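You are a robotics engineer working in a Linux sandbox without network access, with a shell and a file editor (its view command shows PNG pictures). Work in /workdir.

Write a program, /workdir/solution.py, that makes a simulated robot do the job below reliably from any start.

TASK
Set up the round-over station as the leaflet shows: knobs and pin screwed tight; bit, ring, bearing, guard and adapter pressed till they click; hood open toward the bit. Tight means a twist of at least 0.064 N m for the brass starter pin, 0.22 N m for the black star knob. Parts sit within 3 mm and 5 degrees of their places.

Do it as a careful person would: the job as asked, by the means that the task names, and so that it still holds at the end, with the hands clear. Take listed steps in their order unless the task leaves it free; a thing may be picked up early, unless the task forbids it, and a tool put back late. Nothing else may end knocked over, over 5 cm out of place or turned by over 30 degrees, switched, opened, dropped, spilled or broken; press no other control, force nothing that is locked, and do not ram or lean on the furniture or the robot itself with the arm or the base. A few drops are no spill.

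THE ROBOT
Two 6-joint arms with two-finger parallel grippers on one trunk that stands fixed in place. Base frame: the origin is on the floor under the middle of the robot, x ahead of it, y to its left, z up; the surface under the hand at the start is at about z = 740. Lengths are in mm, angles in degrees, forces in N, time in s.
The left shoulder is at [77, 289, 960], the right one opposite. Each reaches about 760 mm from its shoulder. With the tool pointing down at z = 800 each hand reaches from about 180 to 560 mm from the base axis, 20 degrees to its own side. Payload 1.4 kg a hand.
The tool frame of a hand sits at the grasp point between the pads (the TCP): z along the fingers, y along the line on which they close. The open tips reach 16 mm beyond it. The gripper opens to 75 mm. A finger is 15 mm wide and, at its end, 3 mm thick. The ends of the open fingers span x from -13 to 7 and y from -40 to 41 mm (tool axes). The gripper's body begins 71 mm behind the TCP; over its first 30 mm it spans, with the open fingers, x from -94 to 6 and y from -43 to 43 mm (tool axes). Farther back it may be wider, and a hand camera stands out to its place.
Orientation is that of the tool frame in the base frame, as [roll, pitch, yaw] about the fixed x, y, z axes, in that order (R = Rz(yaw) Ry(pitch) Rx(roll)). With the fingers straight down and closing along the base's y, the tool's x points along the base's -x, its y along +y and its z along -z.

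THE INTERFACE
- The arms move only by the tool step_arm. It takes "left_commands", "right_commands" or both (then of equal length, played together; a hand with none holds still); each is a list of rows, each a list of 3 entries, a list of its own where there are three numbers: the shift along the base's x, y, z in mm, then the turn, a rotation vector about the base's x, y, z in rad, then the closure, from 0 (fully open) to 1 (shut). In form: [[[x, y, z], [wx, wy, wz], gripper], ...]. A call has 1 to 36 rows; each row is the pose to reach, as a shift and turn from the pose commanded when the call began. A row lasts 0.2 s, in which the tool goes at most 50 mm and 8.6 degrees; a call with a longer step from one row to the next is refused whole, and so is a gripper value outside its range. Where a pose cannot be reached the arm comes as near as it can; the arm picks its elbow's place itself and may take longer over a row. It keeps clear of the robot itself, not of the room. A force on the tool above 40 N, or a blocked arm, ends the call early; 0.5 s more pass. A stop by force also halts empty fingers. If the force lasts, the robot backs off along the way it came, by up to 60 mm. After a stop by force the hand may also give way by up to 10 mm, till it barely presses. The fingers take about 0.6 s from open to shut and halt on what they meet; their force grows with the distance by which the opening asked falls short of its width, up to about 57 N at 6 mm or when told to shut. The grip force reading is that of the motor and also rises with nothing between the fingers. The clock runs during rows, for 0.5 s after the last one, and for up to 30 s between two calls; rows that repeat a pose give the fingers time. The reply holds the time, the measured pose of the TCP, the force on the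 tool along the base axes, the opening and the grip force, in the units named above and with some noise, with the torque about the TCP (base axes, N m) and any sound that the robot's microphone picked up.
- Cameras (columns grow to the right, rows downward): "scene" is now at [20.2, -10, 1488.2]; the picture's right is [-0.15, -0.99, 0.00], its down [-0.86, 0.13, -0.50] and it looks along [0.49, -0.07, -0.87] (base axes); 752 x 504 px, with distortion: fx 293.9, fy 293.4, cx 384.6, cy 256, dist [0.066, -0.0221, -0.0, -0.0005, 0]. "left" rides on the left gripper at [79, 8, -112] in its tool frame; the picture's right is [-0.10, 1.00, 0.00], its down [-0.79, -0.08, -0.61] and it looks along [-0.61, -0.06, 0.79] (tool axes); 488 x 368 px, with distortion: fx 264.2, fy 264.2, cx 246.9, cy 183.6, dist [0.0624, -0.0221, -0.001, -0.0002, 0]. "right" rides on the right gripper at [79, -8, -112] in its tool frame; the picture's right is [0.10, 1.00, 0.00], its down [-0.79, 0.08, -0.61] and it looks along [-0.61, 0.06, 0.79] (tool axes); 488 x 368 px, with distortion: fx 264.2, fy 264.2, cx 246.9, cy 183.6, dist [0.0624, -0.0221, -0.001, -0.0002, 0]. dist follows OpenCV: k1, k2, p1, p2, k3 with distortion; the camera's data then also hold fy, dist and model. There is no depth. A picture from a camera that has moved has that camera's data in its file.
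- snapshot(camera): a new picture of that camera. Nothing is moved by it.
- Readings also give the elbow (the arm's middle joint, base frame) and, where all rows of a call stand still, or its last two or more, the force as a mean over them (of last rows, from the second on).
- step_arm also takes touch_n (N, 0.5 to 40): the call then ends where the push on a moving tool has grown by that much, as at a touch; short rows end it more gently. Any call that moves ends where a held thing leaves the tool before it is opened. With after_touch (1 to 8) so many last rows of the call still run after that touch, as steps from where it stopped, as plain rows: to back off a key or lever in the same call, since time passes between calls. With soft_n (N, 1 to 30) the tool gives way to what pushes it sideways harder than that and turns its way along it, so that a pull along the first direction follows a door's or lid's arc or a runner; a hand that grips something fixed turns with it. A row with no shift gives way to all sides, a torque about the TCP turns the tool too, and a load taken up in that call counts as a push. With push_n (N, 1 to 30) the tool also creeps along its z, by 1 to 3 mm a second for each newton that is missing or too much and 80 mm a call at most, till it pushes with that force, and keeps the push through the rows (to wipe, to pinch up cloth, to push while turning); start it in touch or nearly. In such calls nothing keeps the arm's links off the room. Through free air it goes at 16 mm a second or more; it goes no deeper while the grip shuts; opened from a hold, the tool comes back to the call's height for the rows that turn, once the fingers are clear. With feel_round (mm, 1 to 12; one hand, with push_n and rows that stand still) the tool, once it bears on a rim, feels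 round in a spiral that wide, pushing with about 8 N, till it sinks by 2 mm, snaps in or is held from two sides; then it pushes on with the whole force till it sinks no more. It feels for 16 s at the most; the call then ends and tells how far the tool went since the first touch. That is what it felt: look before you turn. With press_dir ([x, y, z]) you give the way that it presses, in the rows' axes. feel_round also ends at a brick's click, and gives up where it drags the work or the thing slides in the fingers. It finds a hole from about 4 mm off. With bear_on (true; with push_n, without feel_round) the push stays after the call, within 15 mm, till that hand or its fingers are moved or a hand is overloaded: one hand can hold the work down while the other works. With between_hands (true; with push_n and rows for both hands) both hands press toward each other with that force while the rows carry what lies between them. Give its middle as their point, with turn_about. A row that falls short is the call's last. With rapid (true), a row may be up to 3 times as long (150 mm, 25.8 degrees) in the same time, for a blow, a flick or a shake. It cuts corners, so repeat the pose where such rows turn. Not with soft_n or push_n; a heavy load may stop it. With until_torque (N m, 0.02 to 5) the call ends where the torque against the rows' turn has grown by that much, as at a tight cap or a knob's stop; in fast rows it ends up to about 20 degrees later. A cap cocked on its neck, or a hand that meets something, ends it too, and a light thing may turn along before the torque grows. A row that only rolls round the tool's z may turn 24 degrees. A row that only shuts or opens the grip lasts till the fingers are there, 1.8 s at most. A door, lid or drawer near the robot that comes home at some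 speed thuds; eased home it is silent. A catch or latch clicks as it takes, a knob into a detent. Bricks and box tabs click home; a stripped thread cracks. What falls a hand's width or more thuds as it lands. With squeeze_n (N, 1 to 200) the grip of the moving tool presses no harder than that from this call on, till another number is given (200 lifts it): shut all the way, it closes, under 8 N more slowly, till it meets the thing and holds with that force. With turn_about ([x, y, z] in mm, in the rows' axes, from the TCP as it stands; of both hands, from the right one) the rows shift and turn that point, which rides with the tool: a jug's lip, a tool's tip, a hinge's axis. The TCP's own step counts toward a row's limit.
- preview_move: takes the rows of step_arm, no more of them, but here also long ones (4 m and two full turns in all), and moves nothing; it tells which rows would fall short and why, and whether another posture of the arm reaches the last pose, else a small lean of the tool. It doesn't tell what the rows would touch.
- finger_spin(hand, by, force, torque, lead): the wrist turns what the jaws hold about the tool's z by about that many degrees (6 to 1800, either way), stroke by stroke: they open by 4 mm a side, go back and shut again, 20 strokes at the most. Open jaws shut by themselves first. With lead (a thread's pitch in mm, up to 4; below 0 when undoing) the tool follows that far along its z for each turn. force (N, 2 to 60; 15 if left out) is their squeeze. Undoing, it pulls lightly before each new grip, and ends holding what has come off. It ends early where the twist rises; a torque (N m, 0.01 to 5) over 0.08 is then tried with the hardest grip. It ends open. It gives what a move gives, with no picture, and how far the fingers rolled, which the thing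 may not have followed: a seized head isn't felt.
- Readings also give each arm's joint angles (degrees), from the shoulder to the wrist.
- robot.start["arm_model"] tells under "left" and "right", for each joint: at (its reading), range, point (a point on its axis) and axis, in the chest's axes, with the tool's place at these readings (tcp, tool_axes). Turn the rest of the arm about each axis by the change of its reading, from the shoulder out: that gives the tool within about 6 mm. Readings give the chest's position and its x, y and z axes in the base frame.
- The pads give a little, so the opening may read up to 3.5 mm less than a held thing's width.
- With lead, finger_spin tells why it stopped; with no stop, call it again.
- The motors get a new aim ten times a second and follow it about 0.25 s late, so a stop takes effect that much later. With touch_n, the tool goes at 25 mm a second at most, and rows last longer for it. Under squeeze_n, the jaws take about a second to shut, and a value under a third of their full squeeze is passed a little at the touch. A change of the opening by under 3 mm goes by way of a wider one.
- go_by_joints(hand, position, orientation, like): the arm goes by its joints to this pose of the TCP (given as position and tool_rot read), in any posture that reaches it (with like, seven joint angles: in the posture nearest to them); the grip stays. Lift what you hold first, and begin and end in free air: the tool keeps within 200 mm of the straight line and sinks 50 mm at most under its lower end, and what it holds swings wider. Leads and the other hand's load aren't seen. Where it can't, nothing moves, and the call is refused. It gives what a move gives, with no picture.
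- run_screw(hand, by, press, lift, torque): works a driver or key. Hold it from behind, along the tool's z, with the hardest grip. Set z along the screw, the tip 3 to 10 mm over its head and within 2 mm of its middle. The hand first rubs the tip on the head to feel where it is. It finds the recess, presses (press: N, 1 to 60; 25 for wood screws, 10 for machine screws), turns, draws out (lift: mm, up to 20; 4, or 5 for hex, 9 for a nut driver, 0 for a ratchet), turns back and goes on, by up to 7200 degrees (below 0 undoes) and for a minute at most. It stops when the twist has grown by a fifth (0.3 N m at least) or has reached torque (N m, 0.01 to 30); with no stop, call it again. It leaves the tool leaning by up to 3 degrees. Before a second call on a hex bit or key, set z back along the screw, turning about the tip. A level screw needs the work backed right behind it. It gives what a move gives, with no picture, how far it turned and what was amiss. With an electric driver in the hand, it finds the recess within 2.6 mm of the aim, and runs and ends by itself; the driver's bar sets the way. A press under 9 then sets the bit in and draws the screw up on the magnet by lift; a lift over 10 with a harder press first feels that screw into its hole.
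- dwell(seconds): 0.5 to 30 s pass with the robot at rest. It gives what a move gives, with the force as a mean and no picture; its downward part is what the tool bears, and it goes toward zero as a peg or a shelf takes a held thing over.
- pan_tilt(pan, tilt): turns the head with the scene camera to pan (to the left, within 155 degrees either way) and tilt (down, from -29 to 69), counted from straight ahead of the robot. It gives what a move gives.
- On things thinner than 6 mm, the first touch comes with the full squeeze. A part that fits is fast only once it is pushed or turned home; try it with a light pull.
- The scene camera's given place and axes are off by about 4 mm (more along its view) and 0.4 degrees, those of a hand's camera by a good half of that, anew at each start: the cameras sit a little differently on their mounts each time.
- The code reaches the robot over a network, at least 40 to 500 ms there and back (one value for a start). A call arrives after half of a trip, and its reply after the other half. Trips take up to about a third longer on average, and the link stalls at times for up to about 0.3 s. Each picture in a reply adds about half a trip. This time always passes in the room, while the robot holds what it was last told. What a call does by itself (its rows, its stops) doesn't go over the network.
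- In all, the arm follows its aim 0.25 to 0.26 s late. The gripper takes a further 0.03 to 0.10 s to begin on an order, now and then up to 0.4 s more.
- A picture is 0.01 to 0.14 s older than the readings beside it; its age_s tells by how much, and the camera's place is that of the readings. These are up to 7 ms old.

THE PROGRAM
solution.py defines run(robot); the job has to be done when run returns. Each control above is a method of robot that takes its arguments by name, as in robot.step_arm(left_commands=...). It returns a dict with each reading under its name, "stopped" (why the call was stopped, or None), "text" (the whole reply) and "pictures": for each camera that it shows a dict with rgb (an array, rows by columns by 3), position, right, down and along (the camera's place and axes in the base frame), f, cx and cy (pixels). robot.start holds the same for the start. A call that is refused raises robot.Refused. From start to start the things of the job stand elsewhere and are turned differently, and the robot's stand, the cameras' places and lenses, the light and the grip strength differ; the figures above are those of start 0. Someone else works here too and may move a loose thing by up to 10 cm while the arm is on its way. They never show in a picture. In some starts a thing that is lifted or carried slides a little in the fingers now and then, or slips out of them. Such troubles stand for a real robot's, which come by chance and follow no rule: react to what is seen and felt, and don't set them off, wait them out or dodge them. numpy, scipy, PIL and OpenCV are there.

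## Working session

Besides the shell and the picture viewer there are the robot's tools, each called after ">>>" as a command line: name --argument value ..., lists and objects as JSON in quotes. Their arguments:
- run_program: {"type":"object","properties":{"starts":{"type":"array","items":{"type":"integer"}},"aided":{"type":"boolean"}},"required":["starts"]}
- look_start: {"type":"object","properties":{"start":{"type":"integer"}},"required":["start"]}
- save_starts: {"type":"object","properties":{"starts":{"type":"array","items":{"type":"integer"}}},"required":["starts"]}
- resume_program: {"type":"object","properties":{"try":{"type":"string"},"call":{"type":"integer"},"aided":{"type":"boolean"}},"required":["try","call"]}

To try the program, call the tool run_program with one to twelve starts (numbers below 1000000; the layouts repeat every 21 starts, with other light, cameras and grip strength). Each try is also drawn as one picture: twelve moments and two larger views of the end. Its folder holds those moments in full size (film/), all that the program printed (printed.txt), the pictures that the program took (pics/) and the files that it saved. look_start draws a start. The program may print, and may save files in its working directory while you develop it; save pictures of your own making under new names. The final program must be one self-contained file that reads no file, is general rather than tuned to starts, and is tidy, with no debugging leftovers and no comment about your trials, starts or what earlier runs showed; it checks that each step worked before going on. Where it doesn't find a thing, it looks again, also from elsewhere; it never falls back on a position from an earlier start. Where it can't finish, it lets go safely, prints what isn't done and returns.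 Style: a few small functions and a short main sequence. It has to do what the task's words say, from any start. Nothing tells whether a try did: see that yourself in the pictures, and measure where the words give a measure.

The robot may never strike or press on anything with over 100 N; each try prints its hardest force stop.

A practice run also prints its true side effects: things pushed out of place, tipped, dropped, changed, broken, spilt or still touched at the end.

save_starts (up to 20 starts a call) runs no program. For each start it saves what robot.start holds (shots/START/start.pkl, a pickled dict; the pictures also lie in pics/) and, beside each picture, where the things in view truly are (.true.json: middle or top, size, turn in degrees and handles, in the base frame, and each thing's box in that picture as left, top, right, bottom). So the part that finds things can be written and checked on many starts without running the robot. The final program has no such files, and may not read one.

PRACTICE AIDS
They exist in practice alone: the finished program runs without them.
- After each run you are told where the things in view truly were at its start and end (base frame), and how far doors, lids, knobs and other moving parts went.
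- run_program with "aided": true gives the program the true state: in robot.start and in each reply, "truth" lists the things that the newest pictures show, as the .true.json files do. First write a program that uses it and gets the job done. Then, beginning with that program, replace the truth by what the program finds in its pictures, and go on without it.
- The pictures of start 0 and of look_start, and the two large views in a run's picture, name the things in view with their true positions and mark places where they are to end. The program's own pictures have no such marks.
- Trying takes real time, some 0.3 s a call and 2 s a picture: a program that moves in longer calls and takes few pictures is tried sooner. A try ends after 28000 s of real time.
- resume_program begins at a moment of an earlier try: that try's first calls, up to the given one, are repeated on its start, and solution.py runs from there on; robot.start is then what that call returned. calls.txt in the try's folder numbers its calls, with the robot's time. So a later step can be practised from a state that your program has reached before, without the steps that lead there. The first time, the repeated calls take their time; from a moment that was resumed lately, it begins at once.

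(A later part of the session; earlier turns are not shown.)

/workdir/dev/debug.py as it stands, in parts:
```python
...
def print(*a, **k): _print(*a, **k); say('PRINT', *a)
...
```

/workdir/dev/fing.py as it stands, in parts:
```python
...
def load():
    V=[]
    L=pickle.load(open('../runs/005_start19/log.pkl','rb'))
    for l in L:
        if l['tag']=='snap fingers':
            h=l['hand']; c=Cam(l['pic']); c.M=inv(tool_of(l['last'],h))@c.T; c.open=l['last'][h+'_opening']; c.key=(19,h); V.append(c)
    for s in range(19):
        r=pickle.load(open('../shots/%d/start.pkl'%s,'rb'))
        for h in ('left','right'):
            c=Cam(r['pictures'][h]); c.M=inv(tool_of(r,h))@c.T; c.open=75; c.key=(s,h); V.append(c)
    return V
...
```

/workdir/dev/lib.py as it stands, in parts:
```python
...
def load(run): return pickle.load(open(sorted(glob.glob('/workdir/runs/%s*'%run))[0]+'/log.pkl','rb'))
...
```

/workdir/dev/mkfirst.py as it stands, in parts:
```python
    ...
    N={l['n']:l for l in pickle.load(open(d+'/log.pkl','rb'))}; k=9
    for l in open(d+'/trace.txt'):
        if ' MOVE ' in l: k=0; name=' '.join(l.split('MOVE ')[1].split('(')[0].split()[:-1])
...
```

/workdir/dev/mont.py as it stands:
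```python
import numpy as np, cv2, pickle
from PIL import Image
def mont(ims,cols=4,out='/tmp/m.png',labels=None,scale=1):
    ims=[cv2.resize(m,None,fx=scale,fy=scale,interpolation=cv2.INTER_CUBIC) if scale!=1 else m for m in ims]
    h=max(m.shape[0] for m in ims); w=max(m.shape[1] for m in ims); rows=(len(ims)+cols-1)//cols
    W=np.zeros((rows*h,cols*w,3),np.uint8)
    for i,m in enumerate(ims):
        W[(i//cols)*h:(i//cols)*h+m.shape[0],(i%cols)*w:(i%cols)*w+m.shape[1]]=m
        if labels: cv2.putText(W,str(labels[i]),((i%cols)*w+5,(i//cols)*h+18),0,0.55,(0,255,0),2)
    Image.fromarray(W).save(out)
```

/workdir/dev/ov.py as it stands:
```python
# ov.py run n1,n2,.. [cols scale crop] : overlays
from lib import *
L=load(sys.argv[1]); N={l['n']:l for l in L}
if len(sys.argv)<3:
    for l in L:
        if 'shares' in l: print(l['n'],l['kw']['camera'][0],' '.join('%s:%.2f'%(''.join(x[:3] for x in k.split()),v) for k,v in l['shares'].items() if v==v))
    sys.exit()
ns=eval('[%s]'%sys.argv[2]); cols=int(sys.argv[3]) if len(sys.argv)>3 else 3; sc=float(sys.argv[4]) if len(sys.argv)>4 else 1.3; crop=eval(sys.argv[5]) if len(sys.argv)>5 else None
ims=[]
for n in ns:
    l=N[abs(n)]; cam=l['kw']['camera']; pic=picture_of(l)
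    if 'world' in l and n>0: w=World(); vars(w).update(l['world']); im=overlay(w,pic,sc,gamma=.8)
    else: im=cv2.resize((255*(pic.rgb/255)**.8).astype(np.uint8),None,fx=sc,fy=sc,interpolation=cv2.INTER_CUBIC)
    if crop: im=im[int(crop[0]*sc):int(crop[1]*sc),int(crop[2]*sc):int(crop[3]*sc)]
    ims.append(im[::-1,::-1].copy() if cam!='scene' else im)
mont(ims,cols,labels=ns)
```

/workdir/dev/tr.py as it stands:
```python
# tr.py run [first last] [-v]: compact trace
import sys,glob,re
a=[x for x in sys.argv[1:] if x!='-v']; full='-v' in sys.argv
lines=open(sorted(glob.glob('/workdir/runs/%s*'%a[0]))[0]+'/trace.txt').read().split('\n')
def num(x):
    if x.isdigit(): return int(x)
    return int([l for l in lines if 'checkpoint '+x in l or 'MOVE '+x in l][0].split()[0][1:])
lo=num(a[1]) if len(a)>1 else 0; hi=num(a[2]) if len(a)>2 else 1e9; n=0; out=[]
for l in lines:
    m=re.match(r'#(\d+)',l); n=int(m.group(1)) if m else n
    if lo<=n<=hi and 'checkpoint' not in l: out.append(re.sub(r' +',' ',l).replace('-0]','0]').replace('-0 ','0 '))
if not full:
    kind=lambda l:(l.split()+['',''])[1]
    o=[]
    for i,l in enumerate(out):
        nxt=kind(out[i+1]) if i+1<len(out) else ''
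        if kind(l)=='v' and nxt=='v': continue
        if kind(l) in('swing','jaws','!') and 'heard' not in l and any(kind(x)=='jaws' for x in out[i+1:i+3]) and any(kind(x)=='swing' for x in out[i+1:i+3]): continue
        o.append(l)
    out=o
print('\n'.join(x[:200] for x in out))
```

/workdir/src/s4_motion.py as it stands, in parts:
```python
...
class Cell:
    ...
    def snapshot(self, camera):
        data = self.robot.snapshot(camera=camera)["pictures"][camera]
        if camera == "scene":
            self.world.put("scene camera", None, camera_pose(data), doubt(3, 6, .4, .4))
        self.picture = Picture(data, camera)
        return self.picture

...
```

```bash
cd /workdir/dev; cat > t11.py <<'E'
from lib import *
N={l['n']:l for l in load('033_start444')}
for n in range(98,110):
    r=N[n]['reply']; print(n,N[n]['call'],r.get('time'),r.get('left_position'),r.get('left_mean force'),[l for l in r['text'].split('\n') if l.split(':')[0] not in r or 'heard' in l][:3])
del N
N={l['n']:l for l in load('033_start421')}
for n in range(757,771):
    l=N[n]; r=l['reply']; print(n,l['call'],r.get('time'),r.get('right_position'),r.get('right_mean force'),r.get('heard'),list(l['kw'])[0], r.get('right_joint angles'))
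rows=N[769]['kw']['right_commands']; p=np.array(N[767]['reply']['right_position']); print([(p+r[0]).round().astype(int).tolist() for r in rows])
for n in (756,761,768,770,785): print(n,[(t['centre'],t['yaw'],t['tilt']) for t in N[n]['reply']['truth'] if 'feather' in t['name']])
E
python3 t11.py | cut -c1-700; python3 ov.py 033_start421 768,770,775,785 2 1.5
```

```text
98 step_arm 181.6 [437.0, -37.3, 824.2] [-2.2, 2.23, 0.06] []
99 step_arm 183.4 [436.6, -38.6, 819.3] [-1.42, 1.75, 0.23] []
100 step_arm 184.6 [437.2, -38.2, 818.1] [-0.07, -0.08, 0.72] []
101 step_arm 186.0 [436.6, -37.3, 815.3] [-0.98, 0.73, 1.22] []
102 step_arm 187.5 [436.7, -36.7, 813.1] [-0.45, 0.52, 1.33] []
103 step_arm 188.9 [436.4, -37.4, 808.2] [0.66, -0.79, 1.68] []
104 snapshot None None None []
105 step_arm 191.7 [435.9, -37.1, 806.0] [0.38, 0.35, 8.6] []
106 step_arm 194.3 [435.9, -36.9, 805.3] [-0.74, 1.21, 11.49] []
107 step_arm 196.9 [435.8, -36.7, 804.6] [-0.91, 1.17, 15.05] []
108 step_arm 198.1 [436.2, -37.9, 797.9] [1.17, -0.71, 9.41] []
109 step_arm 200.5 [436.9, -37.9, 828.3] [0.42, -0.56, -0.71] []
757 step_arm 1682.9 [248.6, -437.6, 1003.5] None None left_commands [-31.9, 1.5, 0.0, 97.9, 82.4, 88.4, -29.6]
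758 step_arm 1684.8 [248.6, -437.6, 1003.5] [-0.11, 0.18, 0.0] None left_commands [-31.9, 1.5, 0.0, 97.9, 82.4, 88.4, -29.6]
759 step_arm 1692.7 [458.8, 70.8, 899.7] None None right_commands [47.3, 58.8, 0.0, 36.1, 66.4, 114.9, 46.8]
760 step_arm 1695.7 [459.1, 113.2, 849.8] [-0.31, -0.6, 0.36] None right_commands [50.3, 72.0, 0.0, 22.1, 66.3, 116.1, 50.3]
761 snapshot None None None None camera None
762 step_arm 1697.7 [461.4, 113.5, 817.9] [-0.16, 0.0, 0.91] None right_commands [50.1, 70.8, 0.0, 31.8, 57.9, 116.2, 50.3]
763 snapshot None None None None camera None
764 step_arm 1699.8 [461.9, 112.7, 798.9] [0.9, 1.62, -0.18] None right_commands [50.0, 70.2, 0.0, 37.4, 52.5, 116.2, 50.4]
765 step_arm 1701.2 [462.2, 112.3, 796.5] [0.79, 1.45, 0.17] None right_commands [50.0, 70.2, 0.0, 38.0, 52.0, 116.2, 50.4]
766 step_arm 1702.6 [462.8, 111.5, 796.1] [0.96, 2.83, 2.64] None right_commands [49.9, 70.0, 0.0, 38.5, 51.6, 116.2, 50.3]
767 step_arm 1705.5 [464.8, 113.5, 833.1] [0.34, 0.0, -1.05] None right_commands [49.9, 70.3, 0.0, 29.5, 59.7, 116.2, 50.3]
768 snapshot None None None None camera None
769 step_arm 1712.6 [458.2, -130.8, 894.4] [-0.62, 1.24, 0.7] None right_commands [25.9, 19.4, 0.0, 104.7, 25.2, 103.4, 23.7]
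770 snapshot None None None None camera None
[[464, 112, 838], [461, 110, 847], [458, 106, 861], [454, 103, 875], [452, 100, 884], [451, 99, 889], [453, 95, 890], [456, 90, 891], [460, 83, 892], [464, 74, 894], [469, 63, 895], [473, 49, 897], [477, 33, 898], [481, 14, 899], [482, -6, 900], [483, -27, 900], [481, -47, 899], [478, -65, 898], [475, -82, 896], [471, -96, 895], [467, -107, 893], [464, -116, 892], [461, -123, 891], [458, -129, 890], [456, -134, 889], [456, -134, 889], [456, -134, 888], [456, -134, 888], [456, -134, 888], [456, -134, 888], [456, -134, 888]]
756 [([455.0, -38.0, 830.0], -90.0, 0), ([455.0, -222.0, 830.0], -90.0, 0)]
761 [([455.0, -38.0, 830.0], -90.0, 0), ([455.0, -222.0, 830.0], -90.0, 0)]
768 [([455.0, -38.0, 830.0], -90.0, 0), ([455.0, -222.0, 830.0], -90.0, 0)]
770 [([390.0, -165.0, 804.0], -33.0, 63), ([455.0, -222.0, 830.0], -90.0, 0)]
785 [([390.0, -165.0, 804.0], -33.0, 63), ([455.0, -222.0, 830.0], -90.0, 0)]
```

View /tmp/m.png

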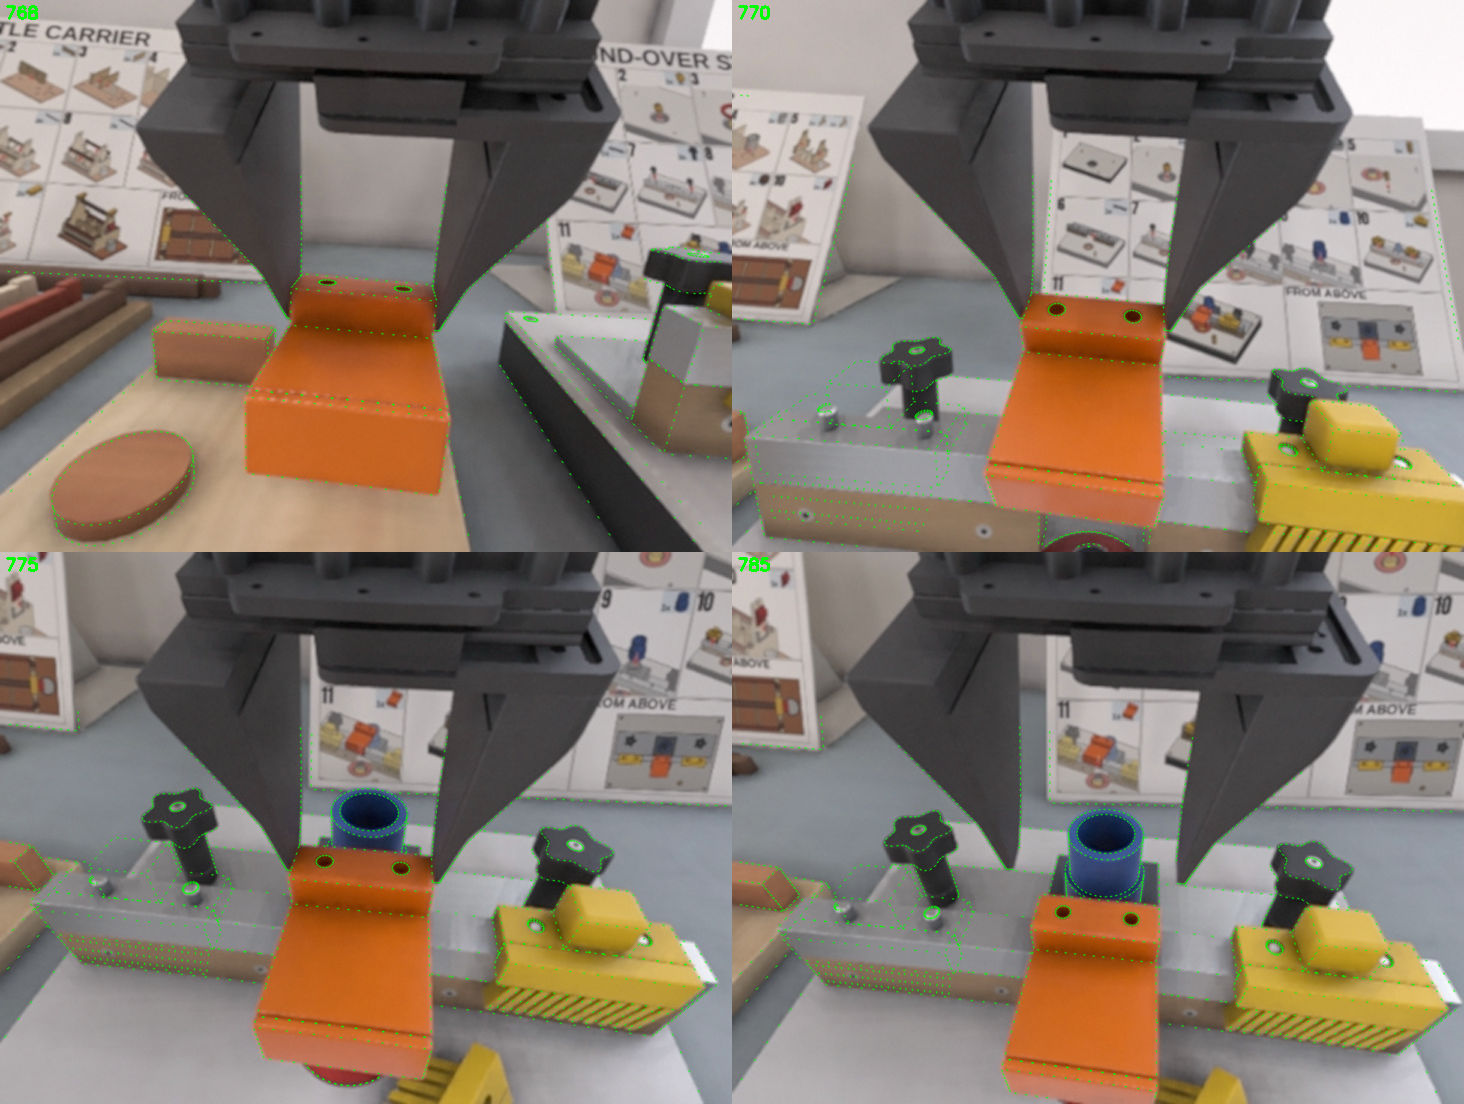

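```bash
cd /workdir; cat > solution.py <<'E'
def run(robot):
    def go(dz, **k):
        r = robot.step_arm(left_commands=[[[0, 0, dz * min(1, (i + 1) / 2)], [0, 0, 0], 1] for i in range(4)], **k)
        print(dz, r["left_position"][2], r["left_mean force"][2], r["left_opening"], r.get("heard"), [t["centre"] for t in robot.snapshot(camera="left").get("truth", []) if "bearing" in t["name"]])
    for _ in range(7): go(2.5)
    for _ in range(8): go(-2.5)
E
cd dev; grep -B1 "does not sit fast" ../runs/0[23]*/trace.txt | grep look | grep -v start444 | sed 's#../runs/##; s#/trace.txt##' | cut -c1-150 | tail -32
```

```text
025_start138-#126   look plate 0.69 ring 0.64 (481.0 16.3 779.2 y11.3 t4.6) <487 20 783 y11 t0> <420 260 767 y-3 t0>
025_start138-#193   look plate 0.79 bearing 0.59 (475.2 19.5 781.2 y-24.9 t4.1) <477 26 788 y-24 t31>
026_start129-#740   look plate 0.86 guard 0.90 (456.4 -26.2 831.3 y0.6 t0.2) <437 -30 830 y0 t0>
026_start130-#536   look plate 0.80 bearing 0.81 (438.7 -35.3 787.4 y-6.2 t1.5) <440 -30 791 y151 t180>
026_start130-#555   look plate 0.86 bearing 0.94 (438.4 -35.0 787.6 y-6.1 t0.0) <440 -30 791 y151 t180>
026_start130-#572   look plate 0.87 bearing 0.94 (438.5 -35.0 787.6 y-6.1 t0.2) <440 -30 791 y152 t180>
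026_start130-#590   look plate 0.83 bearing 0.93 (438.6 -34.6 786.8 y-6.1 t2.2) <440 -30 791 y150 t180>
026_start130-#606   look plate 0.86 bearing 0.92 (438.5 -34.8 787.4 y-6.1 t0.5) <440 -30 791 y150 t180>
026_start130-#621   look plate 0.77 bearing 0.94 (437.9 -34.9 786.7 y-6.1 t4.3) <440 -30 791 y150 t180>
026_start130-#640   look plate 0.82 bearing 0.90 (438.9 -35.5 787.1 y-6.1 t1.3) <440 -30 791 y149 t180>
026_start132-#420   look plate 0.64 left knob 0.92 (560.3 25.5 786.5 y-153.1 t1.3) <558 20 814 y170 t0> <489 150 787 y-9 t14>
026_start139-#113   look plate 0.82 bearing 0.89 (436.4 -35.4 787.5 y-36.5 t2.4) <440 -30 792 y-36 t0>
027_start202-#110   look plate 0.76 bearing 0.90 (438.6 -26.2 787.9 y0.7 t0.0) <440 -30 792 y-1 t0>
027_start203-#93   look plate 0.68 ring 0.75 (429.8 -29.9 775.6 y-36.5 t1.5) <440 -30 778 y-36 t0> <438 202 767 y0 t0>
027_start207-#631   look plate 0.71 guard 0.87 (459.8 -31.8 831.1 y0.1 t0.6) <437 -30 830 y0 t0>
028_start317-#69   look plate 0.84 ring 0.68 (483.9 -72.4 776.0 y-23.4 t0.2) <490 -80 776 y-25 t0> <390 189 767 y-18 t0>
028_start318-#102   look plate 0.85 ring 0.80 (428.5 -28.4 776.8 y-36.9 t0.7) <440 -30 776 y-40 t0> <405 241 767 y-20 t0>
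028_start319-#63   look plate 0.78 ring 0.73 (439.7 -23.9 777.1 y-23.4 t0.4) <440 -30 776 y-24 t0> <441 180 767 y3 t0>
028_start320-#74   look plate 0.89 ring 0.76 (436.3 -28.6 776.9 y-24.4 t0.4) <440 -30 776 y-25 t0> <356 165 767 y9 t0>
028_start321-#99   look plate 0.84 ring 0.72 (487.9 -73.9 775.8 y-23.9 t0.4) <490 -80 776 y-24 t0> <437 154 767 y-6 t0>
028_start322-#75   look plate 0.87 ring 0.76 (441.4 -121.9 776.1 y-35.6 t0.4) <440 -130 776 y-37 t0> <387 120 767 y2 t0>
028_start324-#73   look plate 0.85 ring 0.76 (439.3 -29.6 776.7 y-36.6 t0.6) <440 -30 776 y-36 t0> <332 171 767 y-3 t0>
028_start325-#82   look plate 0.87 ring 0.85 (428.5 -25.2 776.9 y-23.9 t0.4) <440 -30 776 y-25 t0> <406 187 767 y6 t0>
028_start327-#65   look plate 0.80 ring 0.78 (481.5 13.7 776.4 y-36.6 t0.5) <490 20 776 y-36 t0> <420 260 767 y-3 t0>
028_start328-#75   look plate 0.83 ring 0.82 (431.1 -24.9 776.8 y-23.7 t0.2) <440 -30 776 y-24 t0> <400 202 767 y9 t0>
028_start329-#79   look plate 0.86 ring 0.81 (439.2 -15.2 776.4 y-35.5 t0.5) <440 -30 776 y-36 t0> <438 202 767 y0 t0>
028_start330-#310   look plate 0.91 ring 0.76 (428.2 -128.2 776.2 y-169.2 t0.1) <440 -130 776 y-85 t0> <415 82 767 y5 t0>
029_start203-#117   look plate 0.74 bearing 0.82 (423.0 -35.5 786.7 y-2.0 t2.2) <440 -30 791 y-2 t0>
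029_start203-#136   look plate 0.78 bearing 0.85 (425.6 -34.7 787.1 y-1.7 t0.3) <440 -30 791 y-2 t0>
031_start320-#217   look plate 0.84 bearing 0.66 (436.7 -31.9 785.1 y-49.2 t4.3) <438 -24 797 y-46 t58>
033_start421-#36   look plate 0.81 bit 0.85 (429.8 -128.5 748.1 y-121.5 t0.5) <440 -130 773 y-121 t0>
033_start431-#695   look plate 0.89 guard 0.87 (457.3 -31.3 831.1 y-0.4 t0.4) <436 -30 830 y0 t0>
```

>>> resume_program --try "033_start444" --call 107 --aided true

```text
start 444: the program ran to its end; ended at 220 s after 30 calls; force stops 0; side effects: guide bearing is still touched; picture: runs/034_start444/film.png
truly, at the start (base frame, mm): aluminium fence middle [543.0, -368.0, 769.0], turned 2.0 degrees; grey dust hood middle [363.0, -249.0, 767.0], turned -65.0 degrees; yellow featherboard middle [614.0, 259.0, 786.0], turned -110.0 degrees; yellow featherboard middle [585.0, 182.0, 786.0], turned -110.0 degrees; yellow round-over bit middle [438.0, 331.0, 769.0], turned -110.0 degrees; red insert ring middle [546.0, 283.0, 769.0], turned -110.0 degrees; guide bearing middle [405.0, 241.0, 767.0], turned -110.0 degrees; brass starter pin middle [422.0, 286.0, 769.0], turned -110.0 degrees; orange bit guard middle [520.0, 207.0, 777.0], turned -110.0 degrees; blue hose adapter middle [626.0, -182.0, 762.0], turned -63.0 degrees; black star knob middle [486.0, 305.0, 786.0], turned -110.0 degrees; black star knob middle [459.0, 230.0, 786.0], turned -110.0 degrees; red slat middle [513.0, 440.0, 760.0], turned 0.0 degrees; cream slat middle [513.0, 473.0, 760.0], turned 0.0 degrees; brown slat middle [513.0, 407.0, 760.0], turned 0.0 degrees; brown slat middle [513.0, 506.0, 760.0], turned 0.0 degrees
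truly, at the end (base frame, mm): aluminium fence middle [543.0, -368.0, 769.0], turned 2.0 degrees; grey dust hood middle [363.0, -249.0, 767.0], turned -65.0 degrees; yellow featherboard middle [614.0, 259.0, 786.0], turned -110.0 degrees; yellow featherboard middle [585.0, 182.0, 786.0], turned -110.0 degrees; yellow round-over bit middle [440.0, -30.0, 771.0], turned -114.0 degrees; red insert ring middle [440.0, -30.0, 776.0], turned -124.0 degrees; guide bearing middle [440.0, -30.0, 791.0], turned -93.0 degrees; orange bit guard middle [520.0, 207.0, 777.0], turned -110.0 degrees; blue hose adapter middle [626.0, -182.0, 762.0], turned -63.0 degrees; drilled bit holder middle [512.0, 253.0, 763.0], turned -110.0 degrees; leaflet middle [799.0, -38.0, 873.0], turned -84.0 degrees; brown slat middle [513.0, 407.0, 760.0], turned 0.0 degrees
2.5 804.8 12.09 17.4 None [[440.0, -30.0, 791.0]]
2.5 805.3 9.77 17.4 None [[440.0, -30.0, 791.0]]
2.5 805.8 9.11 17.4 None [[440.0, -30.0, 791.0]]
2.5 806.6 2.76 17.4 None [[440.0, -30.0, 791.0]]
2.5 807.0 -0.19 17.4 None [[440.0, -30.0, 791.0]]
2.5 807.8 -1.76 17.4 None [[440.0, -30.0, 791.0]]
2.5 808.3 -3.01 17.4 None [[440.0, -30.0, 791.0]]
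-2.5 807.9 0.09 17.4 None [[440.0, -30.0, 791.0]]
-2.5 807.1 4.41 17.4 None [[440.0, -30.0, 791.0]]
-2.5 806.6 3.91 17.4 None [[440.0, -30.0, 791.0]]
-2.5 806.2 9.73 17.4 None [[440.0, -30.0, 791.0]]
-2.5 805.4 9.85 17.4 None [[440.0, -30.0, 791.0]]
-2.5 805.2 14.34 17.4 None [[440.0, -30.0, 791.0]]
-2.5 804.3 15.21 17.4 None [[440.0, -30.0, 791.0]]
-2.5 803.7 18.38 17.4 None [[440.0, -30.0, 791.0]]
```

```bash
cd /workdir; python3 - <<'E'
s=open('solution.py').read()
s=s.replace("for _ in range(7): go(2.5)","go(14)\n    for _ in range(8): go(2.5)").replace("range(8): go(-2.5)","range(12): go(-2.5)")
open('solution.py','w').write(s)
E
cd dev; python3 tr.py 029_start203 100 160 | cut -c1-120 | grep -v "look\| v " | head -40;  python3 tr.py 033_start421 20 50 | cut -c1-120 | head -30; python3 tr.py 033_start431 685 710 | cut -c1-120 | head -30
```

```text
#111 press
#112 push 8 (420.0 -36.4 802.9 y10.3 t10.7) [-1 1 8] <0.02 0.00 0.00>
#113 push 12 (419.7 -36.3 802.1 y10.3 t10.7) [0 0 12] <0.13 0.00 -0.02>
#114 push 15 (419.3 -36.6 801.6 y10.3 t10.7) [0 0 15] <0.11 0.09 -0.01>
#114 let_go
#115 jaws 27.3 [0 1 7]
#115 leave
#117 PRINT Trouble: the bearing does not sit fast in its place.
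#117 withdraw
#118 jaws 35.3 [2 -2 -1]
#119 MOVE bearing right (421.1 -37.2 804.1 y33.8 t8.2) > bit True (420.4 -38.1 803.9 y46.0 t10.0)
#133 ! heard snap
#133 jaws 17.8 [-1 -1 1]
#133 press
#133 let_go
#134 ! heard pop
#134 jaws 27.7 [-2 -1 0]
#134 leave
#136 PRINT Trouble: the bearing does not sit fast in its place.
#136 withdraw
#137 jaws 34.2 [2 2 0]
#138 MOVE bearing right (424.5 -37.6 804.5 y70.4 t10.1) > bit True (424.3 -37.9 804.0 y70.2 t10.0)
#146 ! heard snap
#146 jaws 17.2 [-2 -2 1]
#146 press
#146 let_go
#147 jaws 27.3 [0 0 1]
#147 leave
#149 FAILED Traceback (most recent call last):
 File "solution.py", line 1867, in run
 try: _run(Recorder(robot)); say('END cpu %.0f' % (time.process_time() - t))
 ~~~~^^^^^^^^^^^^^^^^^
 File "solution.py", line 1786, in run
 mount(cell, to_do[0])
 ~~~~~^^^^^^^^^^^^^^^^
 File "solution.py", line 1862, in mount
 if STOP == name: raise SystemError('stop')
 ^^^^^^^^^^^^^^^^^^^^^^^^^
SystemError: stop

#20 look plate 0.79 bit 0.83 (429.5 -127.5 777.0 y-120.4 t0.4) <438 -127 803 y-121 t1>
#31 v [0.3 -0.4 2.7|-0.3 -0.3 -0.3] [0 0 0]
#32 look plate 0.81 bit 0.66 (430.9 -129.7 749.6 y-120.5 t0.4) <440 -130 776 y-121 t0>
#32 press
#33 ! heard snap
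#33 push 8 (426.6 -125.1 789.7 y-48.8 t24.9) [-1 2 7] <0.00 0.02 0.02>
#33 let_go
#34 jaws 35.8 [0 0 2]
#34 leave
#35 ! heard pop
#36 look plate 0.81 bit 0.85 (429.8 -128.5 748.1 y-121.5 t0.5) <440 -130 773 y-121 t0>
#36 PRINT Trouble: the bit does not sit fast in its place.
#36 withdraw
#37 jaws 48.1 [0 0 0]
#38 MOVE bit right (426.8 -128.7 792.4 y10.6 t9.9) > plate True (426.7 -129.3 790.4 y23.8 t10.0)
#42 look plate 0.86 bit 0.85 (433.3 -127.3 748.3 y-121.4 t0.2) <440 -130 773 y-121 t0>
#44 v [-1.9 -1.0 23.4|-0.5 0.4 -0.1] [0 0 0]
#45 look plate 0.86 bit 0.88 (433.9 -127.2 748.3 y-121.5 t0.2) <440 -130 773 y-121 t0>
#47 v [-1.0 0.3 0.0|-0.0 0.3 -0.0] [0 0 1]
#48 jaws 30.6 [-1 0 1]
#48 press
#49 ! heard snap
#49 push 8 (429.8 -127.8 791.0 y10.4 t9.6) [-2 0 8] <-0.08 -0.06 0.00>
#49 let_go
#50 jaws 35.6 [-2 -1 1]
#50 leave
#690 v [-0.3 0.3 2.8|0.1 -0.2 -0.3] [1 -1 0]
#691 look plate 0.84 guard 0.85 (456.8 -31.2 832.6 y-0.6 t0.2) <436 -29 831 y0 t2>
#691 press
#692 ! heard snap
#692 push 8 (451.8 -30.9 848.6 y-0.8 t22.6) [1 -1 7] <0.26 0.33 0.17>
#692 let_go
#693 ! heard pop
#693 jaws 61.5 [0 0 5]
#693 leave
#695 look plate 0.89 guard 0.87 (457.3 -31.3 831.1 y-0.4 t0.4) <436 -30 830 y0 t0>
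#695 PRINT Trouble: the guard does not sit fast in its place.
#695 withdraw
#696 jaws 68.1 [1 -1 0]
#697 MOVE guard right (450.1 -31.2 851.9 y-0.2 t35.4) > fence True (449.3 -31.5 850.9 y-0.3 t35.0)
#702 look plate 0.87 guard 0.92 (457.1 -31.4 831.2 y-0.4 t0.3) <436 -30 830 y0 t0>
#703 v [0.3 -0.5 23.0|-0.1 -0.1 0.4] [0 0 1]
#704 look plate 0.84 guard 0.88 (457.1 -31.4 831.2 y-0.3 t0.2) <436 -30 830 y0 t0>
#706 v [0.2 0.5 0.4|-0.2 -0.2 0.3] [0 0 1]
#707 jaws 51.1 [-1 -1 1]
#707 press
#708 ! heard snap
#708 push 8 (450.3 -31.1 850.8 y-0.1 t35.6) [-3 -2 8] <0.23 0.13 0.12>
#708 let_go
#709 jaws 60.9 [0 0 1]
#709 leave
```

>>> resume_program --try "033_start444" --call 107 --aided true

```text
start 444: the program ran to its end; ended at 230 s after 42 calls; force stops 0; side effects: guide bearing is still touched; picture: runs/035_start444/film.png
truly, at the start (base frame, mm): aluminium fence middle [543.0, -368.0, 769.0], turned 2.0 degrees; grey dust hood middle [363.0, -249.0, 767.0], turned -65.0 degrees; yellow featherboard middle [614.0, 259.0, 786.0], turned -110.0 degrees; yellow featherboard middle [585.0, 182.0, 786.0], turned -110.0 degrees; yellow round-over bit middle [438.0, 331.0, 769.0], turned -110.0 degrees; red insert ring middle [546.0, 283.0, 769.0], turned -110.0 degrees; guide bearing middle [405.0, 241.0, 767.0], turned -110.0 degrees; brass starter pin middle [422.0, 286.0, 769.0], turned -110.0 degrees; orange bit guard middle [520.0, 207.0, 777.0], turned -110.0 degrees; blue hose adapter middle [626.0, -182.0, 762.0], turned -63.0 degrees; black star knob middle [486.0, 305.0, 786.0], turned -110.0 degrees; black star knob middle [459.0, 230.0, 786.0], turned -110.0 degrees; red slat middle [513.0, 440.0, 760.0], turned 0.0 degrees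; cream slat middle [513.0, 473.0, 760.0], turned 0.0 degrees; brown slat middle [513.0, 407.0, 760.0], turned 0.0 degrees; brown slat middle [513.0, 506.0, 760.0], turned 0.0 degrees
truly, at the end (base frame, mm): aluminium fence middle [543.0, -368.0, 769.0], turned 2.0 degrees; grey dust hood middle [363.0, -249.0, 767.0], turned -65.0 degrees; yellow featherboard middle [614.0, 259.0, 786.0], turned -110.0 degrees; yellow featherboard middle [585.0, 182.0, 786.0], turned -110.0 degrees; yellow round-over bit middle [440.0, -30.0, 771.0], turned -114.0 degrees; red insert ring middle [440.0, -30.0, 776.0], turned -124.0 degrees; guide bearing middle [440.0, -30.0, 791.0], turned -93.0 degrees; orange bit guard middle [520.0, 207.0, 777.0], turned -110.0 degrees; blue hose adapter middle [626.0, -182.0, 762.0], turned -63.0 degrees; drilled bit holder middle [512.0, 253.0, 763.0], turned -110.0 degrees; leaflet middle [799.0, -38.0, 873.0], turned -84.0 degrees; brown slat middle [513.0, 407.0, 760.0], turned 0.0 degrees
14 807.3 -1.44 17.4 None [[440.0, -30.0, 791.0]]
2.5 808.2 -2.21 17.4 None [[440.0, -30.0, 791.0]]
2.5 808.5 -4.95 17.4 None [[440.0, -30.0, 791.0]]
2.5 812.7 -0.69 17.4 pop [[440.0, -30.0, 796.0]]
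2.5 816.4 -0.04 17.4 None [[441.0, -31.0, 799.0]]
2.5 818.1 -0.58 17.4 None [[442.0, -32.0, 801.0]]
2.5 819.2 -0.53 17.4 None [[441.0, -31.0, 801.0]]
2.5 822.2 -1.22 17.4 None [[442.0, -32.0, 805.0]]
2.5 824.0 -0.86 17.4 None [[442.0, -32.0, 806.0]]
-2.5 822.6 -0.6 17.4 None [[440.0, -31.0, 805.0]]
-2.5 821.2 -0.52 17.4 None [[440.0, -30.0, 804.0]]
-2.5 820.3 0.07 17.4 None [[440.0, -31.0, 803.0]]
-2.5 817.0 0.62 17.4 None [[439.0, -30.0, 800.0]]
-2.5 815.7 -0.17 17.4 None [[440.0, -30.0, 799.0]]
-2.5 812.8 0.17 17.4 None [[440.0, -30.0, 796.0]]
-2.5 811.3 0.8 17.4 None [[440.0, -30.0, 795.0]]
-2.5 809.2 0.98 17.4 None [[440.0, -30.0, 793.0]]
-2.5 806.9 4.63 17.4 snap [[440.0, -30.0, 791.0]]
-2.5 806.2 7.93 17.4 None [[440.0, -30.0, 791.0]]
-2.5 805.8 7.98 17.4 None [[440.0, -30.0, 791.0]]
-2.5 805.3 14.11 17.4 None [[440.0, -30.0, 791.0]]
```

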